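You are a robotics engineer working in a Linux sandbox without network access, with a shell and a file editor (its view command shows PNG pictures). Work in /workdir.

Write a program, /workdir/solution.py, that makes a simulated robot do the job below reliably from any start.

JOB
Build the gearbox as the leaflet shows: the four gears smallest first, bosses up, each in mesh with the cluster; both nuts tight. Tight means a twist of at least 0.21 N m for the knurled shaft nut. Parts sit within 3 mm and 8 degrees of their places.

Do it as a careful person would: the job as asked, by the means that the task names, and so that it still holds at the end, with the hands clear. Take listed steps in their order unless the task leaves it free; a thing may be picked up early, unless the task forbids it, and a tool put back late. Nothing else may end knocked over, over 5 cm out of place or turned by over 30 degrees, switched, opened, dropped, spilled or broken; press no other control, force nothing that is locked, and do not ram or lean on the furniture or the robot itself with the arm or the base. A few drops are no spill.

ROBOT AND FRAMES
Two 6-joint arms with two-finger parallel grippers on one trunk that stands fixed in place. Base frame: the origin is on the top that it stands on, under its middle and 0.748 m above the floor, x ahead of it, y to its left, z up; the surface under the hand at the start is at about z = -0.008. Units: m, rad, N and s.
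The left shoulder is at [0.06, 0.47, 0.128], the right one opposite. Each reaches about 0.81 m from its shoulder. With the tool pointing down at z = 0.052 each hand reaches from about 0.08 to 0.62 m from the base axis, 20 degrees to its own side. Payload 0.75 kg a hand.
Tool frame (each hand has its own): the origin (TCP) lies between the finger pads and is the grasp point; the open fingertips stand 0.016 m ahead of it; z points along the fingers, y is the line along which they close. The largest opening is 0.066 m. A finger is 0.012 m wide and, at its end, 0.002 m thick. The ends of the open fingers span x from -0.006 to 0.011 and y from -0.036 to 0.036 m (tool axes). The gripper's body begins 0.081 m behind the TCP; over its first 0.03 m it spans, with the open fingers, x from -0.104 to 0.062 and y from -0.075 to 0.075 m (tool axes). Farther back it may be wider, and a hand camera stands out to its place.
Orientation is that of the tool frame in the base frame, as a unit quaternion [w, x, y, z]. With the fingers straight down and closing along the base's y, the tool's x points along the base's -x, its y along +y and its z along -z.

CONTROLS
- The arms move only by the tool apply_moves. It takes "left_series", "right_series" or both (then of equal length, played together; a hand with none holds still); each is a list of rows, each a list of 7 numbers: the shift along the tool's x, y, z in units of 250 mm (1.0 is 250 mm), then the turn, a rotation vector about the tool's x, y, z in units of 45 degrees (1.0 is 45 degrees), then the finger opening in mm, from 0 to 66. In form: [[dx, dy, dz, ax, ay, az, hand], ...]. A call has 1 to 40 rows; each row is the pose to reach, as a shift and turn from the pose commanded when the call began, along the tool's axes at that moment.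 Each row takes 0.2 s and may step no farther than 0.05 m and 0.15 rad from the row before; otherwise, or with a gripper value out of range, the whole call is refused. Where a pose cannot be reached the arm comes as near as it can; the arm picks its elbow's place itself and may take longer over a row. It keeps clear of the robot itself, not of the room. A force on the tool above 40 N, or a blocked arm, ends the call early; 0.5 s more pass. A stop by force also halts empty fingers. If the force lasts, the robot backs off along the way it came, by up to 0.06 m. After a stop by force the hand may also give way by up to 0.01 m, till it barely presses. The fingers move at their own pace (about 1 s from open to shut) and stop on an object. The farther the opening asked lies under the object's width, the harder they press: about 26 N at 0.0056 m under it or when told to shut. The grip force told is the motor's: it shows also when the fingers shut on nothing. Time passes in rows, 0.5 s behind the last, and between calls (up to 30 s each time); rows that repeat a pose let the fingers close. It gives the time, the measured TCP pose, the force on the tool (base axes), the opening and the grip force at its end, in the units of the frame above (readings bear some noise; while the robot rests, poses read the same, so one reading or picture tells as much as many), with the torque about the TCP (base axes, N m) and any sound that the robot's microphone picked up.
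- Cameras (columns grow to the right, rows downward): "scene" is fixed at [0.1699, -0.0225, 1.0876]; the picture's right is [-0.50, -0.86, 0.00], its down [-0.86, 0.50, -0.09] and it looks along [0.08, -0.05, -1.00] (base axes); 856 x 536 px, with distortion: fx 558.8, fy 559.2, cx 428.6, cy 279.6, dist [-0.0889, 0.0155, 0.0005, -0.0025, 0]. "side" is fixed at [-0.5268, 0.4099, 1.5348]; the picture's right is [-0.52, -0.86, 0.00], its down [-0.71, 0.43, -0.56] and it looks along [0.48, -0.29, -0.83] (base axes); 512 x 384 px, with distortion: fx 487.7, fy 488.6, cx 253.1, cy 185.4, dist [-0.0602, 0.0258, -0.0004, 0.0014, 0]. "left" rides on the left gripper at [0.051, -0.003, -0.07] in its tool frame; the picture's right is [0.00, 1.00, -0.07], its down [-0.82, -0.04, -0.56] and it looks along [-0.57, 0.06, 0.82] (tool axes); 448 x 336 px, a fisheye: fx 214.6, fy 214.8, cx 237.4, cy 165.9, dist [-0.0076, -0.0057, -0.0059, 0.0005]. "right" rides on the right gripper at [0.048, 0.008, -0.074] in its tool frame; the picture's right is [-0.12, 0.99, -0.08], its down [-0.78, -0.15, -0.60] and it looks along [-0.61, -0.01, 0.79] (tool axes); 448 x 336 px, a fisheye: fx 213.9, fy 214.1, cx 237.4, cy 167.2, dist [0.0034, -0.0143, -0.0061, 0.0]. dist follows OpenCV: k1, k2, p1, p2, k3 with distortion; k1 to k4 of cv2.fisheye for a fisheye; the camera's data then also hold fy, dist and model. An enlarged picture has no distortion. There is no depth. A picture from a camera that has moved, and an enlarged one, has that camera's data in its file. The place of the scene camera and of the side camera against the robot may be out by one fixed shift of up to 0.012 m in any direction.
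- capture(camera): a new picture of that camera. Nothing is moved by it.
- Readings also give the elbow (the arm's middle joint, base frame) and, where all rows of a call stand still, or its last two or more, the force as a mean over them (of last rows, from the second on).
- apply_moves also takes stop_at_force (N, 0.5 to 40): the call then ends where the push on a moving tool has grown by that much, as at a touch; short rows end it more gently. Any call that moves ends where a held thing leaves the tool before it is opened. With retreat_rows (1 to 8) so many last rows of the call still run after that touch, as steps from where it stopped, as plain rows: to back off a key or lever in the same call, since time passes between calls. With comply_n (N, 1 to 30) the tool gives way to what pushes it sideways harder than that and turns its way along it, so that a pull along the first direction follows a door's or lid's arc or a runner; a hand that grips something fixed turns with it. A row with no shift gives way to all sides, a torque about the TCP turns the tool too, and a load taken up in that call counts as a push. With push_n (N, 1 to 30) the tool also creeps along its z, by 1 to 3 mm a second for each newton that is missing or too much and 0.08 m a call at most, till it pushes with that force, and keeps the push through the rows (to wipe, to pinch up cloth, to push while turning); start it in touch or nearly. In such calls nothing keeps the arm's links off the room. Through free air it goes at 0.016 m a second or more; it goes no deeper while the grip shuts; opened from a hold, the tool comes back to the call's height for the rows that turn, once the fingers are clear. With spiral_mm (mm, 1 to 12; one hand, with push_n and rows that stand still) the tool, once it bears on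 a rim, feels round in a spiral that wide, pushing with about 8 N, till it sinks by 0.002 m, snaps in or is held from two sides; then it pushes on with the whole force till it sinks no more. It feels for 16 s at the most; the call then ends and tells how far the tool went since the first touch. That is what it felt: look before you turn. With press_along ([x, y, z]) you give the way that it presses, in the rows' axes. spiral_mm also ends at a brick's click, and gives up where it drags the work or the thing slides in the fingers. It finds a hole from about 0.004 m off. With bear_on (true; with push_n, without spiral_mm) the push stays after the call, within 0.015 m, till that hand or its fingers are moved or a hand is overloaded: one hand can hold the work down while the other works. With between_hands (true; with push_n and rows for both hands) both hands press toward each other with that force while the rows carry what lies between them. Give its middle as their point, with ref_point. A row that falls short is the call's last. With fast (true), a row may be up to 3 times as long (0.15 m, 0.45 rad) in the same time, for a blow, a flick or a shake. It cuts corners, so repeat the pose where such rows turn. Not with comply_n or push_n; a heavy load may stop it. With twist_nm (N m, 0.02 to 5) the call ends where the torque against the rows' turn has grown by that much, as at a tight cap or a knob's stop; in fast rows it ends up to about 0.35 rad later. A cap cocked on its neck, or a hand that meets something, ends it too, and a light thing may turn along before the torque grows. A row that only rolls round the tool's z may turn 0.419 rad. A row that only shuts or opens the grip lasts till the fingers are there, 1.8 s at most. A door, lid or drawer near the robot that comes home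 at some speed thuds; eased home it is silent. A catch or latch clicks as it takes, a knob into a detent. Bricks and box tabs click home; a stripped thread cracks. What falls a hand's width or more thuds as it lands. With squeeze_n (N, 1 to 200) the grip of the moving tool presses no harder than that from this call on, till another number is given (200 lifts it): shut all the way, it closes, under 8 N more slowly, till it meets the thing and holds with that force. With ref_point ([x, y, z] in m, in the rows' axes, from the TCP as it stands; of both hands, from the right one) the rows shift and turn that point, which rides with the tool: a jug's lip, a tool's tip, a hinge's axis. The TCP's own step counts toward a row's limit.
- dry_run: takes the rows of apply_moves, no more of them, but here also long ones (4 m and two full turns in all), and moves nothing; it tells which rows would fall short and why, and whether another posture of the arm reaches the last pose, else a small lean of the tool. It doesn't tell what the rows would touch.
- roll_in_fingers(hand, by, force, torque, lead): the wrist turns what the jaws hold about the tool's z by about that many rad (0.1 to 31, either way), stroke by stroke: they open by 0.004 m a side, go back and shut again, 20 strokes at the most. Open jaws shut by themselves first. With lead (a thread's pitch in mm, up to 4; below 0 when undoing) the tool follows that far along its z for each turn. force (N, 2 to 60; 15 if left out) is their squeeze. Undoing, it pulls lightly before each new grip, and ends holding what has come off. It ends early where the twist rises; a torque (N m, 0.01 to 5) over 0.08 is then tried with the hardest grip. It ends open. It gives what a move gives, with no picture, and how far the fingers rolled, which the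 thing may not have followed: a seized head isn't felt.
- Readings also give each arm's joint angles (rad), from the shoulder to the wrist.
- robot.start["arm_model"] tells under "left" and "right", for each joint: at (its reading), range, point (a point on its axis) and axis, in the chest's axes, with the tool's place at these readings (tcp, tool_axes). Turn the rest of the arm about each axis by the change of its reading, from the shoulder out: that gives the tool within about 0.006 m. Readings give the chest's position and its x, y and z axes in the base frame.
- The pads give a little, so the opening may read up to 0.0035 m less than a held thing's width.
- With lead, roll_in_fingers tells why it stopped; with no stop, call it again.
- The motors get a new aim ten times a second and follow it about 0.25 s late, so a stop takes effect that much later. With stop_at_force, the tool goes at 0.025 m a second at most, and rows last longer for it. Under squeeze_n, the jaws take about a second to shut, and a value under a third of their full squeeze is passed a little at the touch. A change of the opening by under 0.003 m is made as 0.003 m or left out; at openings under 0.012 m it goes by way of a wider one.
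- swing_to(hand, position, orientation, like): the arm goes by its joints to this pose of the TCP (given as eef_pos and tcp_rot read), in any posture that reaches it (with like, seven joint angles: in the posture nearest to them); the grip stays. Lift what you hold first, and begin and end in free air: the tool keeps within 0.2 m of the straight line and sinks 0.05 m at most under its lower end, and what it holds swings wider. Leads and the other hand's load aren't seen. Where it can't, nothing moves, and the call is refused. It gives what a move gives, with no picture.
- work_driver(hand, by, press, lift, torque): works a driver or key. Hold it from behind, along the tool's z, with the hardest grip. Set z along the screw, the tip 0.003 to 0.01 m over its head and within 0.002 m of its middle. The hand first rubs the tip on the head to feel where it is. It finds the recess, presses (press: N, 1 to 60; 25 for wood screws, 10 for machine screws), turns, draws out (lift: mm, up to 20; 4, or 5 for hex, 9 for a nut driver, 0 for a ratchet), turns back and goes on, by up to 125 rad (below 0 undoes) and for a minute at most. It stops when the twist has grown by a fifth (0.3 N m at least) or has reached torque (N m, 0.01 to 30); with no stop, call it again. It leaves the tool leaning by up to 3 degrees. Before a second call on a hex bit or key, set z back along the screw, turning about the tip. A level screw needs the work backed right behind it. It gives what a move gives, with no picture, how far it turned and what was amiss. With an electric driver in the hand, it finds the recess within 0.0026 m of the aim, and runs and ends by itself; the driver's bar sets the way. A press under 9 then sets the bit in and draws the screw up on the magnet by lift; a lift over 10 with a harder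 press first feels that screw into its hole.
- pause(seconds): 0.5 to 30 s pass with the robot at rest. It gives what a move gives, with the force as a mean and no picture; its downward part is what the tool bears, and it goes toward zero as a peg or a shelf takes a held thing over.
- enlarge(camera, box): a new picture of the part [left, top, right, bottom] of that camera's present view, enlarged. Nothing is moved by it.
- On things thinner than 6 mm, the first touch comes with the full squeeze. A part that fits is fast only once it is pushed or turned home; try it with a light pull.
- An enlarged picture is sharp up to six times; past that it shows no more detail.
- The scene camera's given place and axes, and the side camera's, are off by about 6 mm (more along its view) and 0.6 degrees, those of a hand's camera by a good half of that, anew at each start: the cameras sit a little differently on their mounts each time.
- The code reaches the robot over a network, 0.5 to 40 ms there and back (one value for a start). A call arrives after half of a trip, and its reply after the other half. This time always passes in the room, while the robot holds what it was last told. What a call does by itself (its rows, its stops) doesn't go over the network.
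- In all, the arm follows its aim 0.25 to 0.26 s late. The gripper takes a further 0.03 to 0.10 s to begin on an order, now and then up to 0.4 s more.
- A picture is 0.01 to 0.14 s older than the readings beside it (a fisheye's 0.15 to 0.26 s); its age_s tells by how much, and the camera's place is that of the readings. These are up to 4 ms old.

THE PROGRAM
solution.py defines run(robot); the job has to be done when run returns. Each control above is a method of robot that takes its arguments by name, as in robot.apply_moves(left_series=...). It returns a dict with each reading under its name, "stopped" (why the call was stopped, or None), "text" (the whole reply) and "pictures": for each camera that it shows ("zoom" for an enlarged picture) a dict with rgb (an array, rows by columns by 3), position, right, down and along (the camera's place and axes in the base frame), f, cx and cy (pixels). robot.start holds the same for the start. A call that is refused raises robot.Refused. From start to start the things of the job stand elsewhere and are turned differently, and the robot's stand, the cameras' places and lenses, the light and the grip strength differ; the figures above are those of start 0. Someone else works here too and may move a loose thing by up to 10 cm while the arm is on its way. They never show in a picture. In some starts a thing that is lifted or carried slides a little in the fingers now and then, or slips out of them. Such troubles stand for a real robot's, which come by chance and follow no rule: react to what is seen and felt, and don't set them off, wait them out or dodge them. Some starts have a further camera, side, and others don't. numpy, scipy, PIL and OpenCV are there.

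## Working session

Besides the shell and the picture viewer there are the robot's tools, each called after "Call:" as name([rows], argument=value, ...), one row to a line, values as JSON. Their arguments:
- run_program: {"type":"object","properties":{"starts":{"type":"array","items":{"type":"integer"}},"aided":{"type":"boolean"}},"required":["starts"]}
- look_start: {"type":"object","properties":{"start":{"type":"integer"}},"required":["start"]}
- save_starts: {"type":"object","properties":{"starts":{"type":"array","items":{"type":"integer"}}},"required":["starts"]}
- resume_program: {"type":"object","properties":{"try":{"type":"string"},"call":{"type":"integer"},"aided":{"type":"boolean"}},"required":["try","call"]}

Start 0 reads:
clock: 0.0
left_eef_pos: [0.3204, 0.1525, 0.2646]
left_tcp_rot: [-0.003, 0.0, 1.0, 0.004]
left_force: [-0.1, 0.4, 0.1]
left_ft_torque: [-0.03, -0.02, -0.01]
left_gripper_width: 0.0659
left_finger_force: 0.0
left_joint angles: [0.885, 0.201, 0.0, 1.187, 0.0, 1.766, 0.883]
left_elbow: [0.135, 0.379, 0.41]
right_eef_pos: [0.2802, -0.078, 0.2921]
right_tcp_rot: [-0.004, 0.0, 1.0, -0.006]
right_force: [-0.1, 0.5, -0.3]
right_ft_torque: [-0.05, 0.03, 0.0]
right_gripper_width: 0.0659
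right_finger_force: 0.1
right_joint angles: [1.059, 0.41, 0.0, 0.777, 0.0, 1.969, 1.058]
right_elbow: [0.1451, -0.318, 0.379]
chest position: [-0.0001, 0.0, 0.1281]
chest axes: [[1.0, 0.0003, 0.0], [-0.0003, 1.0, 0.0], [0.0, 0.0, 1.0]]
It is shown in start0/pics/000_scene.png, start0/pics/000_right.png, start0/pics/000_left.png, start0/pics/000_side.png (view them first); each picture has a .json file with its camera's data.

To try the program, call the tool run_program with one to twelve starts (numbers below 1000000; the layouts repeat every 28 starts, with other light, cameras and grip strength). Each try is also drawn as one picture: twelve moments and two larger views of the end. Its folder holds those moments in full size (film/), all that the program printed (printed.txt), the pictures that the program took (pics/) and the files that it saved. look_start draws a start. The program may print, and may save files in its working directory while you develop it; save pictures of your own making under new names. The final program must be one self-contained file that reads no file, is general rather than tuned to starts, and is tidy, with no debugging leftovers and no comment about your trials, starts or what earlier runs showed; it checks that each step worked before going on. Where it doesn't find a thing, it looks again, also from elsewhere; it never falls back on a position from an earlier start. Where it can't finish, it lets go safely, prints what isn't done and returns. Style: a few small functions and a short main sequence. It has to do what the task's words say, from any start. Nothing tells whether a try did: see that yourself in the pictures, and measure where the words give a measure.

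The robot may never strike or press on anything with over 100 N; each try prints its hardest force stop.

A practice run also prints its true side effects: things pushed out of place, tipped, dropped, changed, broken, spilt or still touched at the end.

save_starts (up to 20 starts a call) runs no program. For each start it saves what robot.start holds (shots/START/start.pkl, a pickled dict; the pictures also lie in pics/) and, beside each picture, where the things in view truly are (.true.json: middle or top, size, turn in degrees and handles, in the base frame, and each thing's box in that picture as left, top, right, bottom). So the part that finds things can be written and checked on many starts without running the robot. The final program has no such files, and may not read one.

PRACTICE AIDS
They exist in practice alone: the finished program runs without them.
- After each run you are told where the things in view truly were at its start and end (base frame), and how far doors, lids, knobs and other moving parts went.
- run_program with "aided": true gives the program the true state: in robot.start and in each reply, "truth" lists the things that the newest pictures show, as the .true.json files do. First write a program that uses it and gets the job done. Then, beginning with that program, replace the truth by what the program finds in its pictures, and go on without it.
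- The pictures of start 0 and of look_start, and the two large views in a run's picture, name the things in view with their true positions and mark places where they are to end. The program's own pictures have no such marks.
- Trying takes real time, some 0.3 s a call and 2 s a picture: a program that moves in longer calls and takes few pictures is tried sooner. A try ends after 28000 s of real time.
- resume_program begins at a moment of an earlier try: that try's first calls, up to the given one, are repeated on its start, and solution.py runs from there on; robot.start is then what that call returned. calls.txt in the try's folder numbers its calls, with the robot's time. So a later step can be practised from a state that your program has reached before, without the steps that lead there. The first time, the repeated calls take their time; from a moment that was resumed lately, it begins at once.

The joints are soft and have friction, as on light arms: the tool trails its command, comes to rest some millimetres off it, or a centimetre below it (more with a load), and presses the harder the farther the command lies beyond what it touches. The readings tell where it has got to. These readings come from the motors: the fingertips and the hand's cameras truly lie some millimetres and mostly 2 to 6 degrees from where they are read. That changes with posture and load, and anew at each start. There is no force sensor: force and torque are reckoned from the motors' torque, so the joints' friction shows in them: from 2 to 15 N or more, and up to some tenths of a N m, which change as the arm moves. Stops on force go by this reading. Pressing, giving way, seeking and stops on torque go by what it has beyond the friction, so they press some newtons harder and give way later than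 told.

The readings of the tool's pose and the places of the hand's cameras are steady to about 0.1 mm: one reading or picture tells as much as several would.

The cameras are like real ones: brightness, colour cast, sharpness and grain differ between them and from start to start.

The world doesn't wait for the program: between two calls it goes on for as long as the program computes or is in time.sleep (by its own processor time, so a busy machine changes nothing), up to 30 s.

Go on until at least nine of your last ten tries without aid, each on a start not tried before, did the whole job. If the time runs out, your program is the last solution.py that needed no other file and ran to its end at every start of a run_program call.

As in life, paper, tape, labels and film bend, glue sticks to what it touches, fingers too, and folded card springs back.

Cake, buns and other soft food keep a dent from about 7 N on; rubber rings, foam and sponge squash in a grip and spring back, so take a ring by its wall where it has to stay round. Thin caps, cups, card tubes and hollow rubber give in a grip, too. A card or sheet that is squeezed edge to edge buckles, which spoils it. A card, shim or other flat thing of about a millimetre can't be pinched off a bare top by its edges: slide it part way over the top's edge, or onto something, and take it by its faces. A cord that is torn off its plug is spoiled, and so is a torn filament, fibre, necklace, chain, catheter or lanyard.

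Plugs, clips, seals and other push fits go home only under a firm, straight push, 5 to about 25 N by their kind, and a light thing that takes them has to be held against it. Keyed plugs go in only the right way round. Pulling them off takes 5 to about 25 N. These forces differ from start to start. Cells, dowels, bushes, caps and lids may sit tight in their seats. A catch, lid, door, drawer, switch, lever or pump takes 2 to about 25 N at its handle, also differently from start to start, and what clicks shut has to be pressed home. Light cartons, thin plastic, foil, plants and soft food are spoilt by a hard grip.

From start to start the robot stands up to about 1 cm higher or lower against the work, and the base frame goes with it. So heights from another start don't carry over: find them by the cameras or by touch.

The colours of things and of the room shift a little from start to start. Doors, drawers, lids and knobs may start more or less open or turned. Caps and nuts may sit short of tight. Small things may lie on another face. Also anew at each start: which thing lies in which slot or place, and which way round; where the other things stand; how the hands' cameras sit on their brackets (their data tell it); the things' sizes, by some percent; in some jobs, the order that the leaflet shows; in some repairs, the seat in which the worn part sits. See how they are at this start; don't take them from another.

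```bash
cd /workdir; ls -laR . | head -60; nproc; free -g; python3 -V; python3 -c "import cv2, scipy, numpy; print(cv2.__version__, scipy.__version__, numpy.__version__)"; pip list 2>/dev/null
```

```text
.:
total 16
drwxr-xr-x  4 agent agent 4096 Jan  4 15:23 .
drwxr-xr-x 22 root  root  4096 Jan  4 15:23 ..
drwxr-xr-x  2 agent agent 4096 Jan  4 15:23 pics
drwxr-xr-x  3 agent agent 4096 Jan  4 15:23 start0

./pics:
total 8
drwxr-xr-x 2 agent agent 4096 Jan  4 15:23 .
drwxr-xr-x 4 agent agent 4096 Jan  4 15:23 ..

./start0:
total 12
drwxr-xr-x 3 agent agent 4096 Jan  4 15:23 .
drwxr-xr-x 4 agent agent 4096 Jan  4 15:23 ..
drwxr-xr-x 2 agent agent 4096 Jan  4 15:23 pics

./start0/pics:
total 1480
drwxr-xr-x 2 agent agent   4096 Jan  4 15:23 .
drwxr-xr-x 3 agent agent   4096 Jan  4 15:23 ..
-rw-r--r-- 1 agent agent    272 Jan  1  1970 000_left.json
-rw-r--r-- 1 agent agent 240358 Jan  1  1970 000_left.png
-rw-r--r-- 1 agent agent    274 Jan  1  1970 000_right.json
-rw-r--r-- 1 agent agent 253888 Jan  1  1970 000_right.png
-rw-r--r-- 1 agent agent    279 Jan  1  1970 000_scene.json
-rw-r--r-- 1 agent agent 671552 Jan  1  1970 000_scene.png
-rw-r--r-- 1 agent agent    278 Jan  1  1970 000_side.json
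-rw-r--r-- 1 agent agent 320572 Jan  1  1970 000_side.png
2
               total        used        free      shared  buff/cache   available
Mem:               3           0           3           0           0           3
Swap:              0           0           0
Python 3.13.15
4.12.0 1.16.1 2.3.5
```

View /workdir/start0/pics/000_scene.png

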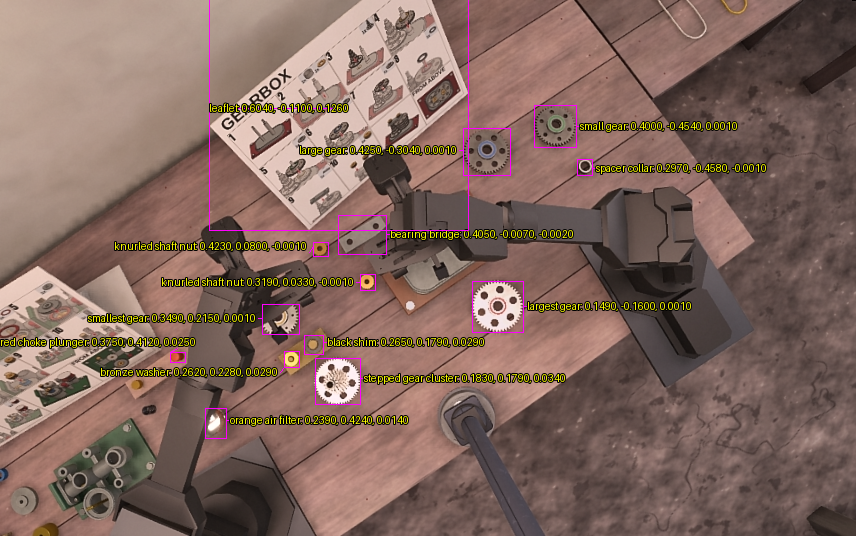

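View /workdir/start0/pics/000_right.png

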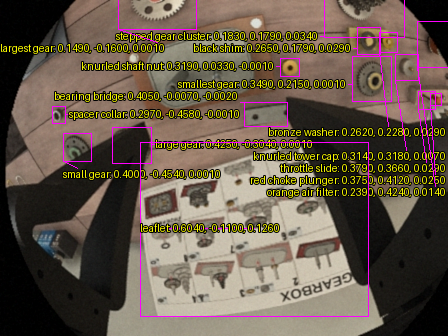

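View /workdir/start0/pics/000_left.png

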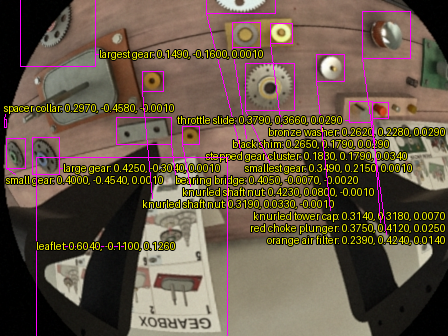

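View /workdir/start0/pics/000_side.png

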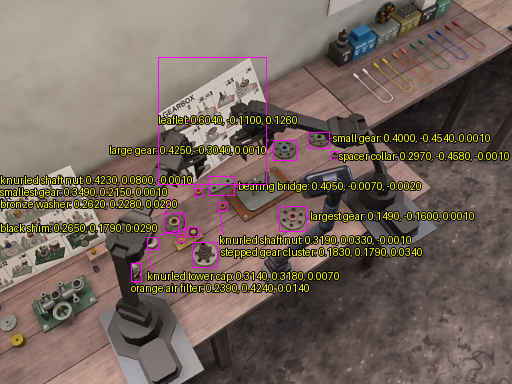

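Call:
save_starts(starts=[0,1,2,3,4,5,6,7,8,9,10,11,12,13])

```text
shots/0: start.pkl, pics/000_scene.true.json, pics/000_right.true.json, pics/000_left.true.json, pics/000_side.true.json
shots/1: start.pkl, pics/000_scene.true.json, pics/000_right.true.json, pics/000_left.true.json, pics/000_side.true.json
shots/2: start.pkl, pics/000_scene.true.json, pics/000_right.true.json, pics/000_left.true.json, pics/000_side.true.json
shots/3: start.pkl, pics/000_scene.true.json, pics/000_right.true.json, pics/000_left.true.json, pics/000_side.true.json
shots/4: start.pkl, pics/000_scene.true.json, pics/000_right.true.json, pics/000_left.true.json, pics/000_side.true.json
shots/5: start.pkl, pics/000_scene.true.json, pics/000_right.true.json, pics/000_left.true.json, pics/000_side.true.json
shots/6: start.pkl, pics/000_scene.true.json, pics/000_right.true.json, pics/000_left.true.json, pics/000_side.true.json
shots/7: start.pkl, pics/000_scene.true.json, pics/000_right.true.json, pics/000_left.true.json, pics/000_side.true.json
shots/8: start.pkl, pics/000_scene.true.json, pics/000_right.true.json, pics/000_left.true.json, pics/000_side.true.json
shots/9: start.pkl, pics/000_scene.true.json, pics/000_right.true.json, pics/000_left.true.json, pics/000_side.true.json
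shots/10: start.pkl, pics/000_scene.true.json, pics/000_right.true.json, pics/000_left.true.json, pics/000_side.true.json
shots/11: start.pkl, pics/000_scene.true.json, pics/000_right.true.json, pics/000_left.true.json, pics/000_side.true.json
shots/12: start.pkl, pics/000_scene.true.json, pics/000_right.true.json, pics/000_left.true.json, pics/000_side.true.json
shots/13: start.pkl, pics/000_scene.true.json, pics/000_right.true.json, pics/000_left.true.json, pics/000_side.true.json
```

```bash
cd /workdir; cat start0/pics/*.json; ls -R shots | head -40; cat shots/0/pics/*scene*.true.json
```

```text
{"position": [0.27, 0.1486, 0.3337], "right": [-0.003, 0.9968, 0.0802], "down": [0.8297, -0.0423, 0.5565], "along": [0.5582, 0.0682, -0.827], "f": 214.6, "cx": 237.4, "cy": 165.9, "fy": 214.8, "dist": [-0.0076, -0.0057, -0.0059, 0.0005], "model": "fisheye", "age_s": 0.23}{"position": [0.2319, -0.0696, 0.3664], "right": [0.1255, 0.9897, 0.0694], "down": [0.7875, -0.1419, 0.5998], "along": [0.6034, -0.0207, -0.7972], "f": 213.9, "cx": 237.4, "cy": 167.2, "fy": 214.1, "dist": [0.0034, -0.0143, -0.0061, 0.0], "model": "fisheye", "age_s": 0.213}{"position": [0.1699, -0.0225, 1.0876], "right": [-0.5028, -0.8644, 0.0], "down": [-0.8606, 0.5005, -0.0944], "along": [0.0816, -0.0475, -0.9955], "f": 558.8, "cx": 428.6, "cy": 279.6, "fy": 559.2, "dist": [-0.0889, 0.0155, 0.0005, -0.0025, 0], "model": "radial", "age_s": 0.056}{"position": [-0.5268, 0.4099, 1.5348], "right": [-0.5155, -0.8569, 0.0], "down": [-0.7119, 0.4283, -0.5566], "along": [0.477, -0.2869, -0.8308], "f": 487.7, "cx": 253.1, "cy": 185.4, "fy": 488.6, "dist": [-0.0602, 0.0258, -0.0004, 0.0014, 0], "model": "radial", "age_s": 0.067}shots:
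0
1
10
11
12
13
2
3
4
5
6
7
8
9

shots/0:
pics
start.pkl

shots/0/pics:
000_left.json
000_left.png
000_left.true.json
000_right.json
000_right.png
000_right.true.json
000_scene.json
000_scene.png
000_scene.true.json
000_side.json
000_side.png
000_side.true.json

shots/1:
pics
start.pkl

shots/1/pics:
000_left.json
{"time_s": 0.0, "things": [{"name": "bronze washer", "centre": [0.262, 0.228, 0.029], "size": [0.028, 0.028, 0.003], "yaw": -91.0, "tilt": 0, "foot_top_z": [0.028, 0.03], "box": [284, 351, 299, 367]}, {"name": "spacer collar", "centre": [0.297, -0.458, -0.001], "size": [0.027, 0.027, 0.014], "yaw": 79.0, "tilt": 0, "foot_top_z": [-0.008, 0.006], "box": [577, 159, 592, 175]}, {"name": "black shim", "centre": [0.265, 0.179, 0.029], "size": [0.036, 0.036, 0.003], "yaw": -86.0, "tilt": 0, "foot_top_z": [0.028, 0.03], "box": [304, 335, 323, 354]}, {"name": "stepped gear cluster", "centre": [0.183, 0.179, 0.034], "size": [0.087, 0.087, 0.085], "yaw": -127.0, "tilt": 0, "foot_top_z": [-0.008, 0.077], "handles": [[0.183, 0.179, 0.069]], "box": [315, 358, 360, 404]}, {"name": "smallest gear", "centre": [0.349, 0.215, 0.001], "size": [0.077, 0.077, 0.018], "yaw": 64.0, "tilt": 0, "foot_top_z": [-0.008, 0.01], "handles": [[0.349, 0.215, 0.005]], "box": [262, 304, 299, 334]}, {"name": "small gear", "centre": [0.4, -0.454, 0.001], "size": [0.085, 0.085, 0.018], "yaw": -138.0, "tilt": 0, "foot_top_z": [-0.008, 0.01], "handles": [[0.4, -0.454, 0.005]], "box": [534, 105, 576, 147]}, {"name": "large gear", "centre": [0.425, -0.304, 0.001], "size": [0.093, 0.093, 0.018], "yaw": -61.0, "tilt": 0, "foot_top_z": [-0.008, 0.01], "handles": [[0.425, -0.304, 0.005]], "box": [463, 128, 510, 175]}, {"name": "largest gear", "centre": [0.149, -0.16, 0.001], "size": [0.099, 0.099, 0.018],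 "yaw": 20.0, "tilt": 0, "foot_top_z": [-0.008, 0.01], "handles": [[0.149, -0.16, 0.005]], "box": [472, 281, 523, 332]}, {"name": "bearing bridge", "centre": [0.405, -0.007, -0.002], "size": [0.095, 0.032, 0.012], "yaw": -89.0, "tilt": 0, "foot_top_z": [-0.008, 0.004], "box": [338, 215, 386, 254]}, {"name": "knurled shaft nut", "centre": [0.423, 0.08, -0.001], "size": [0.028, 0.028, 0.014], "yaw": -26.0, "tilt": 0, "foot_top_z": [-0.008, 0.006], "box": [313, 242, 328, 256]}, {"name": "knurled shaft nut", "centre": [0.319, 0.033, -0.001], "size": [0.028, 0.028, 0.014], "yaw": 31.0, "tilt": 0, "foot_top_z": [-0.008, 0.006], "box": [360, 274, 375, 290]}, {"name": "knurled tower cap", "centre": [0.314, 0.318, 0.007], "size": [0.04, 0.04, 0.029], "yaw": -137.0, "tilt": 0, "foot_top_z": [-0.008, 0.021]}, {"name": "throttle slide", "centre": [0.379, 0.366, 0.029], "size": [0.023, 0.02, 0.055], "yaw": -61.0, "tilt": 0, "foot_top_z": [0.001, 0.056]}, {"name": "red choke plunger", "centre": [0.375, 0.412, 0.025], "size": [0.018, 0.018, 0.047], "yaw": -86.0, "tilt": 0, "foot_top_z": [0.001, 0.049], "box": [170, 352, 185, 362]}, {"name": "orange air filter", "centre": [0.239, 0.424, 0.014], "size": [0.051, 0.051, 0.045], "yaw": -49.0, "tilt": 0, "foot_top_z": [-0.008, 0.036], "box": [205, 408, 226, 438]}, {"name": "leaflet", "centre": [0.604, -0.11, 0.126], "size": [0.425, 0.195, 0.269], "yaw": -79.0, "tilt": 0, "foot_top_z": [-0.008, 0.261], "box": [209, -15, 468, 230]}]}
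```

```bash
cd /workdir; python3 -c "
import pickle
d=pickle.load(open('shots/0/start.pkl','rb'))
for k,v in d.items():
    if k=='pictures':
        for c,p in v.items(): print(c,{a:(b.shape if a=='rgb' else b) for a,b in p.items()})
    else: print(k,v)
"
python3 -c "
from PIL import Image
ims=[Image.open(f'/workdir/shots/{i}/pics/000_scene.png') for i in range(6)]
W=Image.new('RGB',(856*2,536*3))
for i,m in enumerate(ims): W.paste(m,((i%2)*856,(i//2)*536))
W.save('/workdir/pics/m.png')
"
```

```text
stopped None
text clock: 0.0
left_eef_pos: [0.3204, 0.1525, 0.2646]
left_tcp_rot: [-0.003, 0.0, 1.0, 0.004]
left_force: [-0.1, 0.4, 0.1]
left_ft_torque: [-0.03, -0.02, -0.01]
left_gripper_width: 0.0659
left_finger_force: 0.0
left_joint angles: [0.885, 0.201, 0.0, 1.187, 0.0, 1.766, 0.883]
left_elbow: [0.135, 0.379, 0.41]
right_eef_pos: [0.2802, -0.078, 0.2921]
right_tcp_rot: [-0.004, 0.0, 1.0, -0.006]
right_force: [-0.1, 0.5, -0.3]
right_ft_torque: [-0.05, 0.03, 0.0]
right_gripper_width: 0.0659
right_finger_force: 0.1
right_joint angles: [1.059, 0.41, 0.0, 0.777, 0.0, 1.969, 1.058]
right_elbow: [0.1451, -0.318, 0.379]
chest position: [-0.0001, 0.0, 0.1281]
chest axes: [[1.0, 0.0003, 0.0], [-0.0003, 1.0, 0.0], [0.0, 0.0, 1.0]]
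clock 0.0
left_eef_pos [0.3204, 0.1525, 0.2646]
left_tcp_rot [-0.003, 0.0, 1.0, 0.004]
left_force [-0.1, 0.4, 0.1]
left_ft_torque [-0.03, -0.02, -0.01]
left_gripper_width 0.0659
left_finger_force 0.0
left_joint angles [0.885, 0.201, 0.0, 1.187, 0.0, 1.766, 0.883]
left_elbow [0.135, 0.379, 0.41]
right_eef_pos [0.2802, -0.078, 0.2921]
right_tcp_rot [-0.004, 0.0, 1.0, -0.006]
right_force [-0.1, 0.5, -0.3]
right_ft_torque [-0.05, 0.03, 0.0]
right_gripper_width 0.0659
right_finger_force 0.1
right_joint angles [1.059, 0.41, 0.0, 0.777, 0.0, 1.969, 1.058]
right_elbow [0.1451, -0.318, 0.379]
chest position [-0.0001, 0.0, 0.1281]
chest axes [[1.0, 0.0003, 0.0], [-0.0003, 1.0, 0.0], [0.0, 0.0, 1.0]]
scene {'position': array([ 0.1699, -0.0225,  1.0876]), 'right': array([-0.5028, -0.8644,  0.    ]), 'down': array([-0.8606,  0.5005, -0.0944]), 'along': array([ 0.0816, -0.0475, -0.9955]), 'f': 558.8, 'cx': 428.6, 'cy': 279.6, 'fy': 559.2, 'dist': array([-0.0889,  0.0155,  0.0005, -0.0025,  0.    ]), 'model': 'radial', 'age_s': 0.056, 'rgb': (536, 856, 3)}
right {'position': array([ 0.2319, -0.0696,  0.3664]), 'right': array([0.1255, 0.9897, 0.0694]), 'down': array([ 0.7875, -0.1419,  0.5998]), 'along': array([ 0.6034, -0.0207, -0.7972]), 'f': 213.9, 'cx': 237.4, 'cy': 167.2, 'fy': 214.1, 'dist': array([ 0.0034, -0.0143, -0.0061,  0.    ]), 'model': 'fisheye', 'age_s': 0.213, 'rgb': (336, 448, 3)}
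left {'position': array([0.27  , 0.1486, 0.3337]), 'right': array([-0.003 ,  0.9968,  0.0802]), 'down': array([ 0.8297, -0.0423,  0.5565]), 'along': array([ 0.5582,  0.0682, -0.827 ]), 'f': 214.6, 'cx': 237.4, 'cy': 165.9, 'fy': 214.8, 'dist': array([-0.0076, -0.0057, -0.0059,  0.0005]), 'model': 'fisheye', 'age_s': 0.23, 'rgb': (336, 448, 3)}
side {'position': array([-0.5268,  0.4099,  1.5348]), 'right': array([-0.5155, -0.8569,  0.    ]), 'down': array([-0.7119,  0.4283, -0.5566]), 'along': array([ 0.477 , -0.2869, -0.8308]), 'f': 487.7, 'cx': 253.1, 'cy': 185.4, 'fy': 488.6, 'dist': array([-0.0602,  0.0258, -0.0004,  0.0014,  0.    ]), 'model': 'radial', 'age_s': 0.067, 'rgb': (384, 512, 3)}
arm_model {'left': {'at': [0.88418, 0.20141, 0.0, 1.18717, 0.00017, 1.7654, 0.88314], 'range': [[-3.05433, 3.05433], [-1.81514, 1.22173], [0.0, 0.0], [0.03491, 3.10669], [-3.05433, 3.05433], [-1.8326, 2.19911], [-3.05433, 3.05433]], 'point': [[0.06, 0.47, -0.048], [0.06, 0.47, 0.0], [0.06, 0.47, 0.0], [0.135, 0.3785, 0.2821], [0.2597, 0.2264, 0.3183], [0.3221, 0.1503, 0.3364], [0.3212, 0.1513, 0.2317]], 'axis': [[0.0, 0.0, -1.0], [0.7734, 0.634, 0.0], [0.0, 0.0, 0.0], [0.7734, 0.634, 0.0], [-0.6234, 0.7606, -0.1813], [0.7734, 0.6339, -0.0002], [0.008, -0.0094, 0.9999]], 'slides': [False, False, False, False, False, False, False], 'tcp': [0.3206, 0.1522, 0.1367], 'tool_axes': [[-1.0, 0.0002, 0.0072], [0.0003, 1.0, 0.0094], [-0.0072, 0.0094, -0.9999]]}, 'right': {'at': [1.05959, 0.40998, 0.0, 0.77685, 0.00017, 1.96943, 1.05854], 'range': [[-3.05433, 3.05433], [-1.81514, 1.22173], [0.0, 0.0], [0.03491, 3.10669], [-3.05433, 3.05433], [-1.8326, 2.19911], [-3.05433, 3.05433]], 'point': [[0.06, -0.47, -0.048], [0.06, -0.47, 0.0], [0.06, -0.47, 0.0], [0.1452, -0.3181, 0.2514], [0.236, -0.1564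, 0.3264], [0.2813, -0.0755, 0.3638], [0.2806, -0.0768, 0.2591]], 'axis': [[0.0, 0.0, 1.0], [-0.8721, 0.4893, 0.0], [0.0, 0.0, 0.0], [-0.8721, 0.4893, 0.0], [0.4537, 0.8086, 0.3746], [-0.8722, 0.4892, 0.0002], [-0.0073, -0.0126, -0.9999]], 'slides': [False, False, False, False, False, False, False], 'tcp': [0.2799, -0.078, 0.1641], 'tool_axes': [[-1.0, -0.0003, 0.0065], [-0.0004, 0.9999, -0.0126], [-0.0065, -0.0126, -0.9999]]}}
```

Call:
save_starts(starts=[14,15,16,17,18,19,20,21,22,23,24,25,26,27])

```text
shots/14: start.pkl, pics/000_scene.true.json, pics/000_right.true.json, pics/000_left.true.json, pics/000_side.true.json
shots/15: start.pkl, pics/000_scene.true.json, pics/000_right.true.json, pics/000_left.true.json, pics/000_side.true.json
shots/16: start.pkl, pics/000_scene.true.json, pics/000_right.true.json, pics/000_left.true.json, pics/000_side.true.json
shots/17: start.pkl, pics/000_scene.true.json, pics/000_right.true.json, pics/000_left.true.json, pics/000_side.true.json
shots/18: start.pkl, pics/000_scene.true.json, pics/000_right.true.json, pics/000_left.true.json, pics/000_side.true.json
shots/19: start.pkl, pics/000_scene.true.json, pics/000_right.true.json, pics/000_left.true.json, pics/000_side.true.json
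shots/20: start.pkl, pics/000_scene.true.json, pics/000_right.true.json, pics/000_left.true.json, pics/000_side.true.json
shots/21: start.pkl, pics/000_scene.true.json, pics/000_right.true.json, pics/000_left.true.json, pics/000_side.true.json
shots/22: start.pkl, pics/000_scene.true.json, pics/000_right.true.json, pics/000_left.true.json, pics/000_side.true.json
shots/23: start.pkl, pics/000_scene.true.json, pics/000_right.true.json, pics/000_left.true.json, pics/000_side.true.json
shots/24: start.pkl, pics/000_scene.true.json, pics/000_right.true.json, pics/000_left.true.json, pics/000_side.true.json
shots/25: start.pkl, pics/000_scene.true.json, pics/000_right.true.json, pics/000_left.true.json, pics/000_side.true.json
shots/26: start.pkl, pics/000_scene.true.json, pics/000_right.true.json, pics/000_left.true.json, pics/000_side.true.json
shots/27: start.pkl, pics/000_scene.true.json, pics/000_right.true.json, pics/000_left.true.json, pics/000_side.true.json
```

View /workdir/pics/m.png

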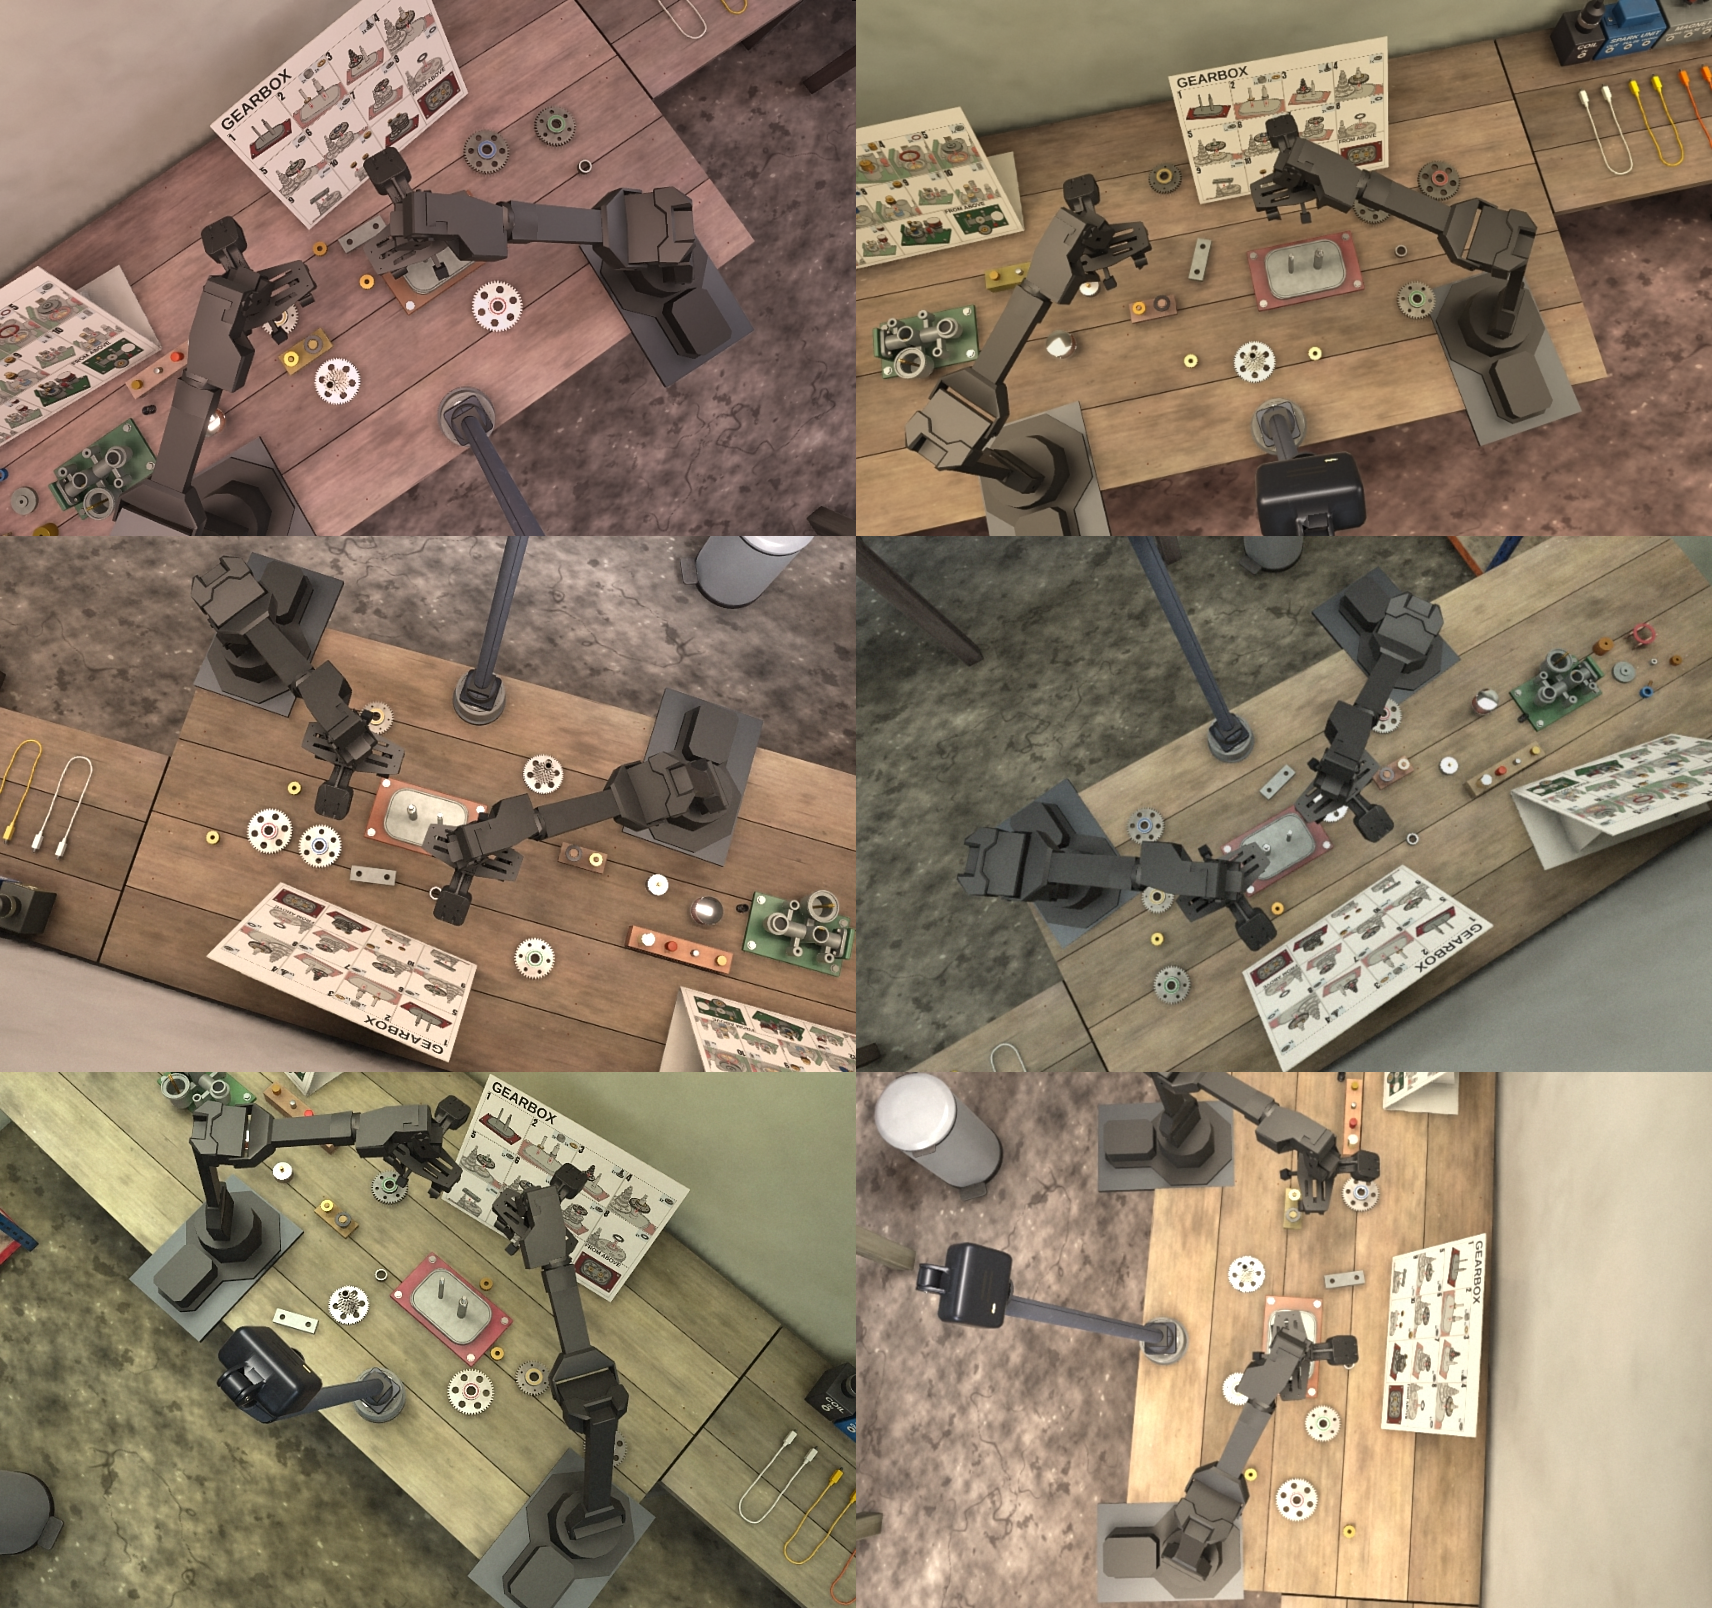

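```bash
cd /workdir; python3 -c "
import json,glob,pickle
import numpy as np
from collections import defaultdict
D=defaultdict(list)
for i in range(28):
    T={}
    for f in glob.glob(f'shots/{i}/pics/*.true.json'):
        for t in json.load(open(f))['things']:
            T[(t['name'],tuple(t['centre']))]=t
    for t in T.values(): D[t['name']].append((i,t))
    d=pickle.load(open(f'shots/{i}/start.pkl','rb'))
    p=d['pictures']['scene']
    print(i,list(d['pictures']),p['position'],p['along'],p['f'],p['rgb'].shape,d['left_eef_pos'],d['right_eef_pos'],d['chest position'])
for n,L in D.items():
    c=np.array([t['centre'] for i,t in L]); s=np.array([t['size'] for i,t in L])
    print(n,len(L),'c',c.min(0),c.max(0),'size',s.min(0),s.max(0),'tilt',set(t['tilt'] for i,t in L), 'yaw', min(t['yaw'] for i,t in L),max(t['yaw'] for i,t in L), set(k for i,t in L for k in t))
"
```

```text
0 ['scene', 'right', 'left', 'side'] [ 0.1699 -0.0225  1.0876] [ 0.0816 -0.0475 -0.9955] 558.8 (536, 856, 3) [0.3204, 0.1525, 0.2646] [0.2802, -0.078, 0.2921] [-0.0001, 0.0, 0.1281]
1 ['scene', 'right', 'left', 'side'] [-0.0936  0.0091  1.3771] [ 0.2655 -0.083  -0.9605] 685.9 (536, 856, 3) [0.3044, 0.1816, 0.2988] [0.3235, -0.1443, 0.2636] [0.0, 0.0001, 0.128]
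2 ['scene', 'right', 'left', 'side'] [0.4893 0.0903 1.4384] [-0.1619 -0.0573 -0.9851] 720.9 (536, 856, 3) [0.3438, 0.0878, 0.258] [0.2616, -0.1257, 0.2977] [0.0001, -0.0001, 0.128]
3 ['scene', 'right', 'left', 'side'] [ 0.38   -0.1613  1.1629] [-0.1505  0.111  -0.9824] 514.2 (536, 856, 3) [0.2855, 0.0519, 0.2643] [0.2997, -0.1903, 0.2881] [-0.0, -0.0002, 0.1277]
4 ['scene', 'right', 'left', 'side'] [-0.149  -0.2321  1.4334] [ 0.1844  0.154  -0.9707] 706.7 (536, 856, 3) [0.3155, 0.1614, 0.2604] [0.3466, -0.0738, 0.258] [-0.0001, -0.0001, 0.1281]
5 ['scene', 'right', 'left', 'side'] [ 0.2559 -0.1751  1.4883] [ 0.0032  0.1172 -0.9931] 652.6 (536, 856, 3) [0.333, 0.2535, 0.2705] [0.2787, -0.0804, 0.3025] [0.0001, -0.0001, 0.128]
6 ['scene', 'right', 'left', 'side'] [-0.3163 -0.2981  1.396 ] [ 0.3151  0.2176 -0.9238] 699.7 (536, 856, 3) [0.2725, 0.1016, 0.3025] [0.3963, -0.4695, 0.2955] [0.0001, -0.0, 0.1281]
7 ['scene', 'right', 'left', 'side'] [-0.1555  0.0156  1.4344] [ 0.2618 -0.0301 -0.9647] 699.7 (536, 856, 3) [0.3375, 0.2478, 0.2672] [0.2874, -0.0404, 0.2651] [-0.0, 0.0, 0.128]
8 ['scene', 'right', 'left', 'side'] [-3.0000e-04 -8.0900e-02  1.1253e+00] [ 0.2056  0.0938 -0.9741] 705.9 (536, 856, 3) [0.3323, 0.1235, 0.2663] [0.3042, -0.1816, 0.2674] [0.0001, 0.0001, 0.1281]
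9 ['scene', 'right', 'left', 'side'] [-0.1009  0.2668  1.074 ] [ 0.2412 -0.1939 -0.9509] 563.9 (536, 856, 3) [0.3085, 0.2833, 0.2997] [0.3001, -0.4701, 0.3258] [0.0, 0.0, 0.128]
10 ['scene', 'right', 'left', 'side'] [-0.0298  0.1131  1.1479] [ 0.1885 -0.1558 -0.9696] 577.7 (536, 856, 3) [0.3083, 0.2839, 0.2855] [0.2883, -0.0343, 0.263] [0.0, -0.0001, 0.128]
11 ['scene', 'right', 'left', 'side'] [0.4866 0.2783 1.3843] [-0.2349 -0.1775 -0.9557] 720.9 (536, 856, 3) [0.3739, 0.3326, 0.291] [0.2875, -0.0404, 0.2623] [-0.0001, -0.0001, 0.128]
12 ['scene', 'right', 'left', 'side'] [ 0.0107 -0.0778  1.1662] [ 0.0956 -0.0072 -0.9954] 551.5 (536, 856, 3) [0.2896, 0.024, 0.2596] [0.3013, -0.1875, 0.2609] [-0.0001, 0.0, 0.128]
13 ['scene', 'right', 'left', 'side'] [ 0.0087 -0.1661  1.103 ] [ 0.1874  0.0677 -0.9799] 623.4 (536, 856, 3) [0.284, 0.0603, 0.2689] [0.3166, -0.16, 0.2706] [0.0001, 0.0, 0.1279]
14 ['scene', 'right', 'left', 'side'] [-0.0702 -0.3597  1.0889] [ 0.3163  0.2307 -0.9202] 706.7 (536, 856, 3) [0.3191, 0.155, 0.2643] [0.3233, -0.1448, 0.2637] [0.0, -0.0, 0.128]
15 ['scene', 'right', 'left', 'side'] [-0.221   0.0729  1.3647] [ 0.319  -0.1179 -0.9404] 720.9 (536, 856, 3) [0.2813, 0.0729, 0.2883] [0.3367, -0.2478, 0.2677] [0.0001, -0.0001, 0.1278]
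16 ['scene', 'right', 'left', 'side'] [-0.2359 -0.0259  1.3565] [ 0.3614  0.0044 -0.9324] 706.7 (536, 856, 3) [0.3172, 0.1591, 0.2685] [0.2855, -0.0555, 0.2673] [0.0001, 0.0, 0.1281]
17 ['scene', 'right', 'left', 'side'] [-0.0834  0.0202  1.0967] [ 0.3165 -0.0187 -0.9484] 713.8 (536, 856, 3) [0.3332, 0.1212, 0.2646] [0.3195, -0.1539, 0.2655] [0.0001, -0.0, 0.1281]
18 ['scene', 'right', 'left', 'side'] [-0.0604 -0.0139  1.069 ] [ 0.2248  0.0452 -0.9734] 516.9 (536, 856, 3) [0.3148, 0.1633, 0.2631] [0.323, -0.1463, 0.2628] [0.0001, -0.0002, 0.1279]
19 ['scene', 'right', 'left', 'side'] [-0.1298  0.1386  1.176 ] [ 0.3386 -0.1215 -0.9331] 670.3 (536, 856, 3) [0.3002, 0.4703, 0.3188] [0.338, -0.4017, 0.3222] [-0.0, -0.0, 0.128]
20 ['scene', 'right', 'left', 'side'] [-0.2848 -0.2887  1.4424] [ 0.3381  0.1267 -0.9325] 713.8 (536, 856, 3) [0.3331, 0.122, 0.2637] [0.3185, -0.1558, 0.2631] [-0.0002, -0.0001, 0.1281]
21 ['scene', 'right', 'left', 'side'] [-0.0784  0.1856  1.1336] [ 0.2627 -0.1058 -0.9591] 550.8 (536, 856, 3) [0.3668, 0.4569, 0.2854] [0.3003, -0.4698, 0.3254] [-0.0001, 0.0001, 0.1281]
22 ['scene', 'right', 'left', 'side'] [-0.1849  0.062   1.0468] [ 0.3312 -0.0209 -0.9433] 692.8 (536, 856, 3) [0.3626, 0.3604, 0.2627] [0.2874, -0.0426, 0.2608] [0.0, -0.0, 0.1279]
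23 ['scene', 'right', 'left', 'side'] [-0.0601 -0.2461  1.1099] [ 0.2517  0.0933 -0.9633] 531.2 (536, 856, 3) [0.2849, 0.0574, 0.2676] [0.3958, -0.4712, 0.2604] [-0.0, -0.0002, 0.128]
24 ['scene', 'right', 'left', 'side'] [-0.0766 -0.1141  1.1198] [ 0.208   0.0252 -0.9778] 679.1 (536, 856, 3) [0.3294, 0.1321, 0.2679] [0.3964, -0.4695, 0.2638] [0.0001, 0.0, 0.1281]
25 ['scene', 'right', 'left', 'side'] [0.4491 0.248  1.4177] [-0.1624 -0.1547 -0.9745] 713.8 (536, 856, 3) [0.3431, 0.0898, 0.2596] [0.301, -0.1862, 0.2614] [0.0001, 0.0001, 0.128]
26 ['scene', 'right', 'left', 'side'] [ 0.0482 -0.1918  1.4108] [ 0.1144  0.1478 -0.9824] 685.9 (536, 856, 3) [0.3054, 0.1811, 0.2699] [0.2886, -0.0364, 0.2684] [0.0, 0.0001, 0.1281]
27 ['scene', 'right', 'left', 'side'] [ 0.0384 -0.1279  1.1428] [ 0.1962  0.0255 -0.9802] 699.7 (536, 856, 3) [0.3442, 0.0871, 0.2642] [0.3425, -0.2407, 0.2663] [0.0001, -0.0001, 0.1282]
bronze washer 28 c [0.164 0.175 0.026] [0.307 0.366 0.036] size [0.026 0.026 0.003] [0.028 0.028 0.003] tilt {0} yaw -100.0 -84.0 {'foot_top_z', 'name', 'yaw', 'tilt', 'size', 'box', 'centre'}
spacer collar 28 c [ 0.099 -0.458 -0.003] [0.439 0.192 0.007] size [0.025 0.025 0.013] [0.027 0.027 0.014] tilt {0} yaw -175.0 161.0 {'foot_top_z', 'name', 'yaw', 'tilt', 'size', 'box', 'centre'}
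black shim 28 c [0.163 0.129 0.026] [0.302 0.317 0.036] size [0.033 0.033 0.003] [0.036 0.036 0.003] tilt {0} yaw -97.0 -84.0 {'foot_top_z', 'name', 'yaw', 'tilt', 'size', 'box', 'centre'}
stepped gear cluster 28 c [0.01  0.005 0.031] [0.423 0.283 0.041] size [0.082 0.082 0.08 ] [0.087 0.087 0.085] tilt {0} yaw -177.0 154.0 {'foot_top_z', 'name', 'yaw', 'tilt', 'size', 'handles', 'box', 'centre'}
smallest gear 28 c [ 0.074 -0.531 -0.001] [0.577 0.395 0.009] size [0.072 0.072 0.017] [0.077 0.077 0.018] tilt {0} yaw -176.0 170.0 {'foot_top_z', 'name', 'yaw', 'tilt', 'size', 'handles', 'box', 'centre'}
small gear 28 c [-0.011 -0.578 -0.001] [0.484 0.352 0.009] size [0.079 0.079 0.017] [0.085 0.085 0.018] tilt {0} yaw -166.0 174.0 {'foot_top_z', 'name', 'yaw', 'tilt', 'size', 'handles', 'box', 'centre'}
large gear 28 c [ 0.05  -0.478 -0.001] [0.465 0.335 0.009] size [0.086 0.087 0.017] [0.093 0.093 0.018] tilt {0} yaw -130.0 146.0 {'foot_top_z', 'name', 'yaw', 'tilt', 'size', 'handles', 'box', 'centre'}
largest gear 28 c [ 0.08  -0.612 -0.001] [0.45  0.354 0.009] size [0.092 0.092 0.017] [0.099 0.099 0.018] tilt {0} yaw -172.0 176.0 {'foot_top_z', 'name', 'yaw', 'tilt', 'size', 'handles', 'box', 'centre'}
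bearing bridge 28 c [ 0.007 -0.14  -0.004] [0.565 0.449 0.006] size [0.089 0.03  0.011] [0.095 0.032 0.012] tilt {0} yaw -139.0 174.0 {'foot_top_z', 'name', 'yaw', 'tilt', 'size', 'box', 'centre'}
knurled shaft nut 56 c [ 0.067 -0.496 -0.003] [0.478 0.397 0.007] size [0.026 0.026 0.013] [0.028 0.028 0.014] tilt {0} yaw -179.0 179.0 {'foot_top_z', 'name', 'yaw', 'tilt', 'size', 'box', 'centre'}
knurled tower cap 25 c [0.204 0.286 0.006] [0.387 0.533 0.016] size [0.039 0.039 0.029] [0.044 0.044 0.033] tilt {0} yaw -152.0 -34.0 {'foot_top_z', 'name', 'yaw', 'tilt', 'size', 'box', 'centre'}
throttle slide 26 c [0.291 0.31  0.027] [0.445 0.472 0.04 ] size [0.022 0.02  0.054] [0.025 0.023 0.061] tilt {0} yaw -72.0 -59.0 {'foot_top_z', 'name', 'yaw', 'tilt', 'size', 'box', 'centre'}
red choke plunger 22 c [0.29  0.36  0.024] [0.448 0.523 0.036] size [0.018 0.018 0.046] [0.02  0.02  0.053] tilt {0} yaw -97.0 -85.0 {'foot_top_z', 'name', 'yaw', 'tilt', 'size', 'box', 'centre'}
orange air filter 11 c [0.17  0.357 0.013] [0.329 0.529 0.024] size [0.051 0.051 0.044] [0.057 0.057 0.05 ] tilt {0} yaw -140.0 -48.0 {'foot_top_z', 'name', 'yaw', 'tilt', 'size', 'box', 'centre'}
leaflet 26 c [ 0.48  -0.297  0.117] [0.604 0.046 0.136] size [0.395 0.181 0.25 ] [0.44  0.202 0.278] tilt {0} yaw -102.0 -69.0 {'foot_top_z', 'name', 'yaw', 'tilt', 'size', 'box', 'centre'}
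white plug 3 c [ 0.433 -0.766 -0.003] [ 0.524 -0.676  0.005] size [0.012 0.012 0.046] [0.012 0.012 0.046] tilt {90} yaw -90.0 -89.0 {'foot_top_z', 'name', 'yaw', 'tilt', 'size', 'centre'}
silver pilot jet 11 c [0.291 0.384 0.021] [0.432 0.566 0.033] size [0.012 0.012 0.033] [0.014 0.014 0.038] tilt {0, 1} yaw -107.0 -87.0 {'foot_top_z', 'name', 'yaw', 'tilt', 'size', 'box', 'centre'}
slide spring 1 c [0.311 0.476 0.003] [0.311 0.476 0.003] size [0.017 0.017 0.026] [0.017 0.017 0.026] tilt {0} yaw -131.0 -131.0 {'foot_top_z', 'name', 'yaw', 'tilt', 'size', 'box', 'centre'}
brass main jet 2 c [0.417 0.431 0.019] [0.425 0.614 0.022] size [0.017 0.017 0.042] [0.017 0.017 0.042] tilt {0} yaw -97.0 -92.0 {'foot_top_z', 'name', 'yaw', 'tilt', 'size', 'box', 'centre'}
```

```bash
cd /workdir; cat > solution.py <<'EOF'
import numpy as np, pickle
from PIL import Image
from scipy.spatial.transform import Rotation as Rot

def proj(p, P):
    d = np.asarray(P) - p['position']
    x, y = d @ p['right'] / (d @ p['along']), d @ p['down'] / (d @ p['along'])
    k1, k2, p1, p2, k3 = p['dist']; r2 = x*x + y*y
    s = 1 + k1*r2 + k2*r2*r2
    return np.array([p['f']*(x*s + 2*p1*x*y + p2*(r2+2*x*x)) + p['cx'], p['fy']*(y*s + p1*(r2+2*y*y) + 2*p2*x*y) + p['cy']])

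def run(robot):
    print([m for m in dir(robot) if not m.startswith('_')])
    r = robot.swing_to(hand='left', position=[0.25, 0.55, 0.30], orientation=[0, 0, 1, 0]); print(r['text'])
    r = robot.swing_to(hand='right', position=[0.2, -0.7, 0.30], orientation=[0, 0, 1, 0]); print(r['text'])
    r = robot.capture(camera='scene'); print(r['text'], r.keys())
    p = r['pictures']['scene']
    T = r['truth']
    for t in T: print(t)
    out = {}
    for t in T:
        if 'box' not in t: continue
        if t['name'] == 'leaflet':
            b = t['box']
            z = robot.enlarge(camera='scene', box=[max(0, b[0]), max(0, b[1]), b[2], b[3]]); print(z['text'])
            print({k: (v.shape if k == 'rgb' else v) for k, v in z['pictures']['zoom'].items()})
            c = proj(p, t['centre'])
            for dx in (-55, 55):
                for dy in (-35, 35):
                    z = robot.enlarge(camera='scene', box=[int(c[0]+dx-70), int(c[1]+dy-45), int(c[0]+dx+70), int(c[1]+dy+45)])
        elif any(w in t['name'] for w in ('gear', 'washer', 'collar', 'bridge', 'nut')):
            c = proj(p, t['centre'])
            z = robot.enlarge(camera='scene', box=[int(c[0]-50), int(c[1]-50), int(c[0]+50), int(c[1]+50)])
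            print(t['name'], {k: (v.shape if k == 'rgb' else v) for k, v in z['pictures']['zoom'].items()})
    z = robot.enlarge(camera='scene', box=[380, 215, 520, 320])
    r = robot.capture(camera='side')
EOF
```

```text
(no output)
```

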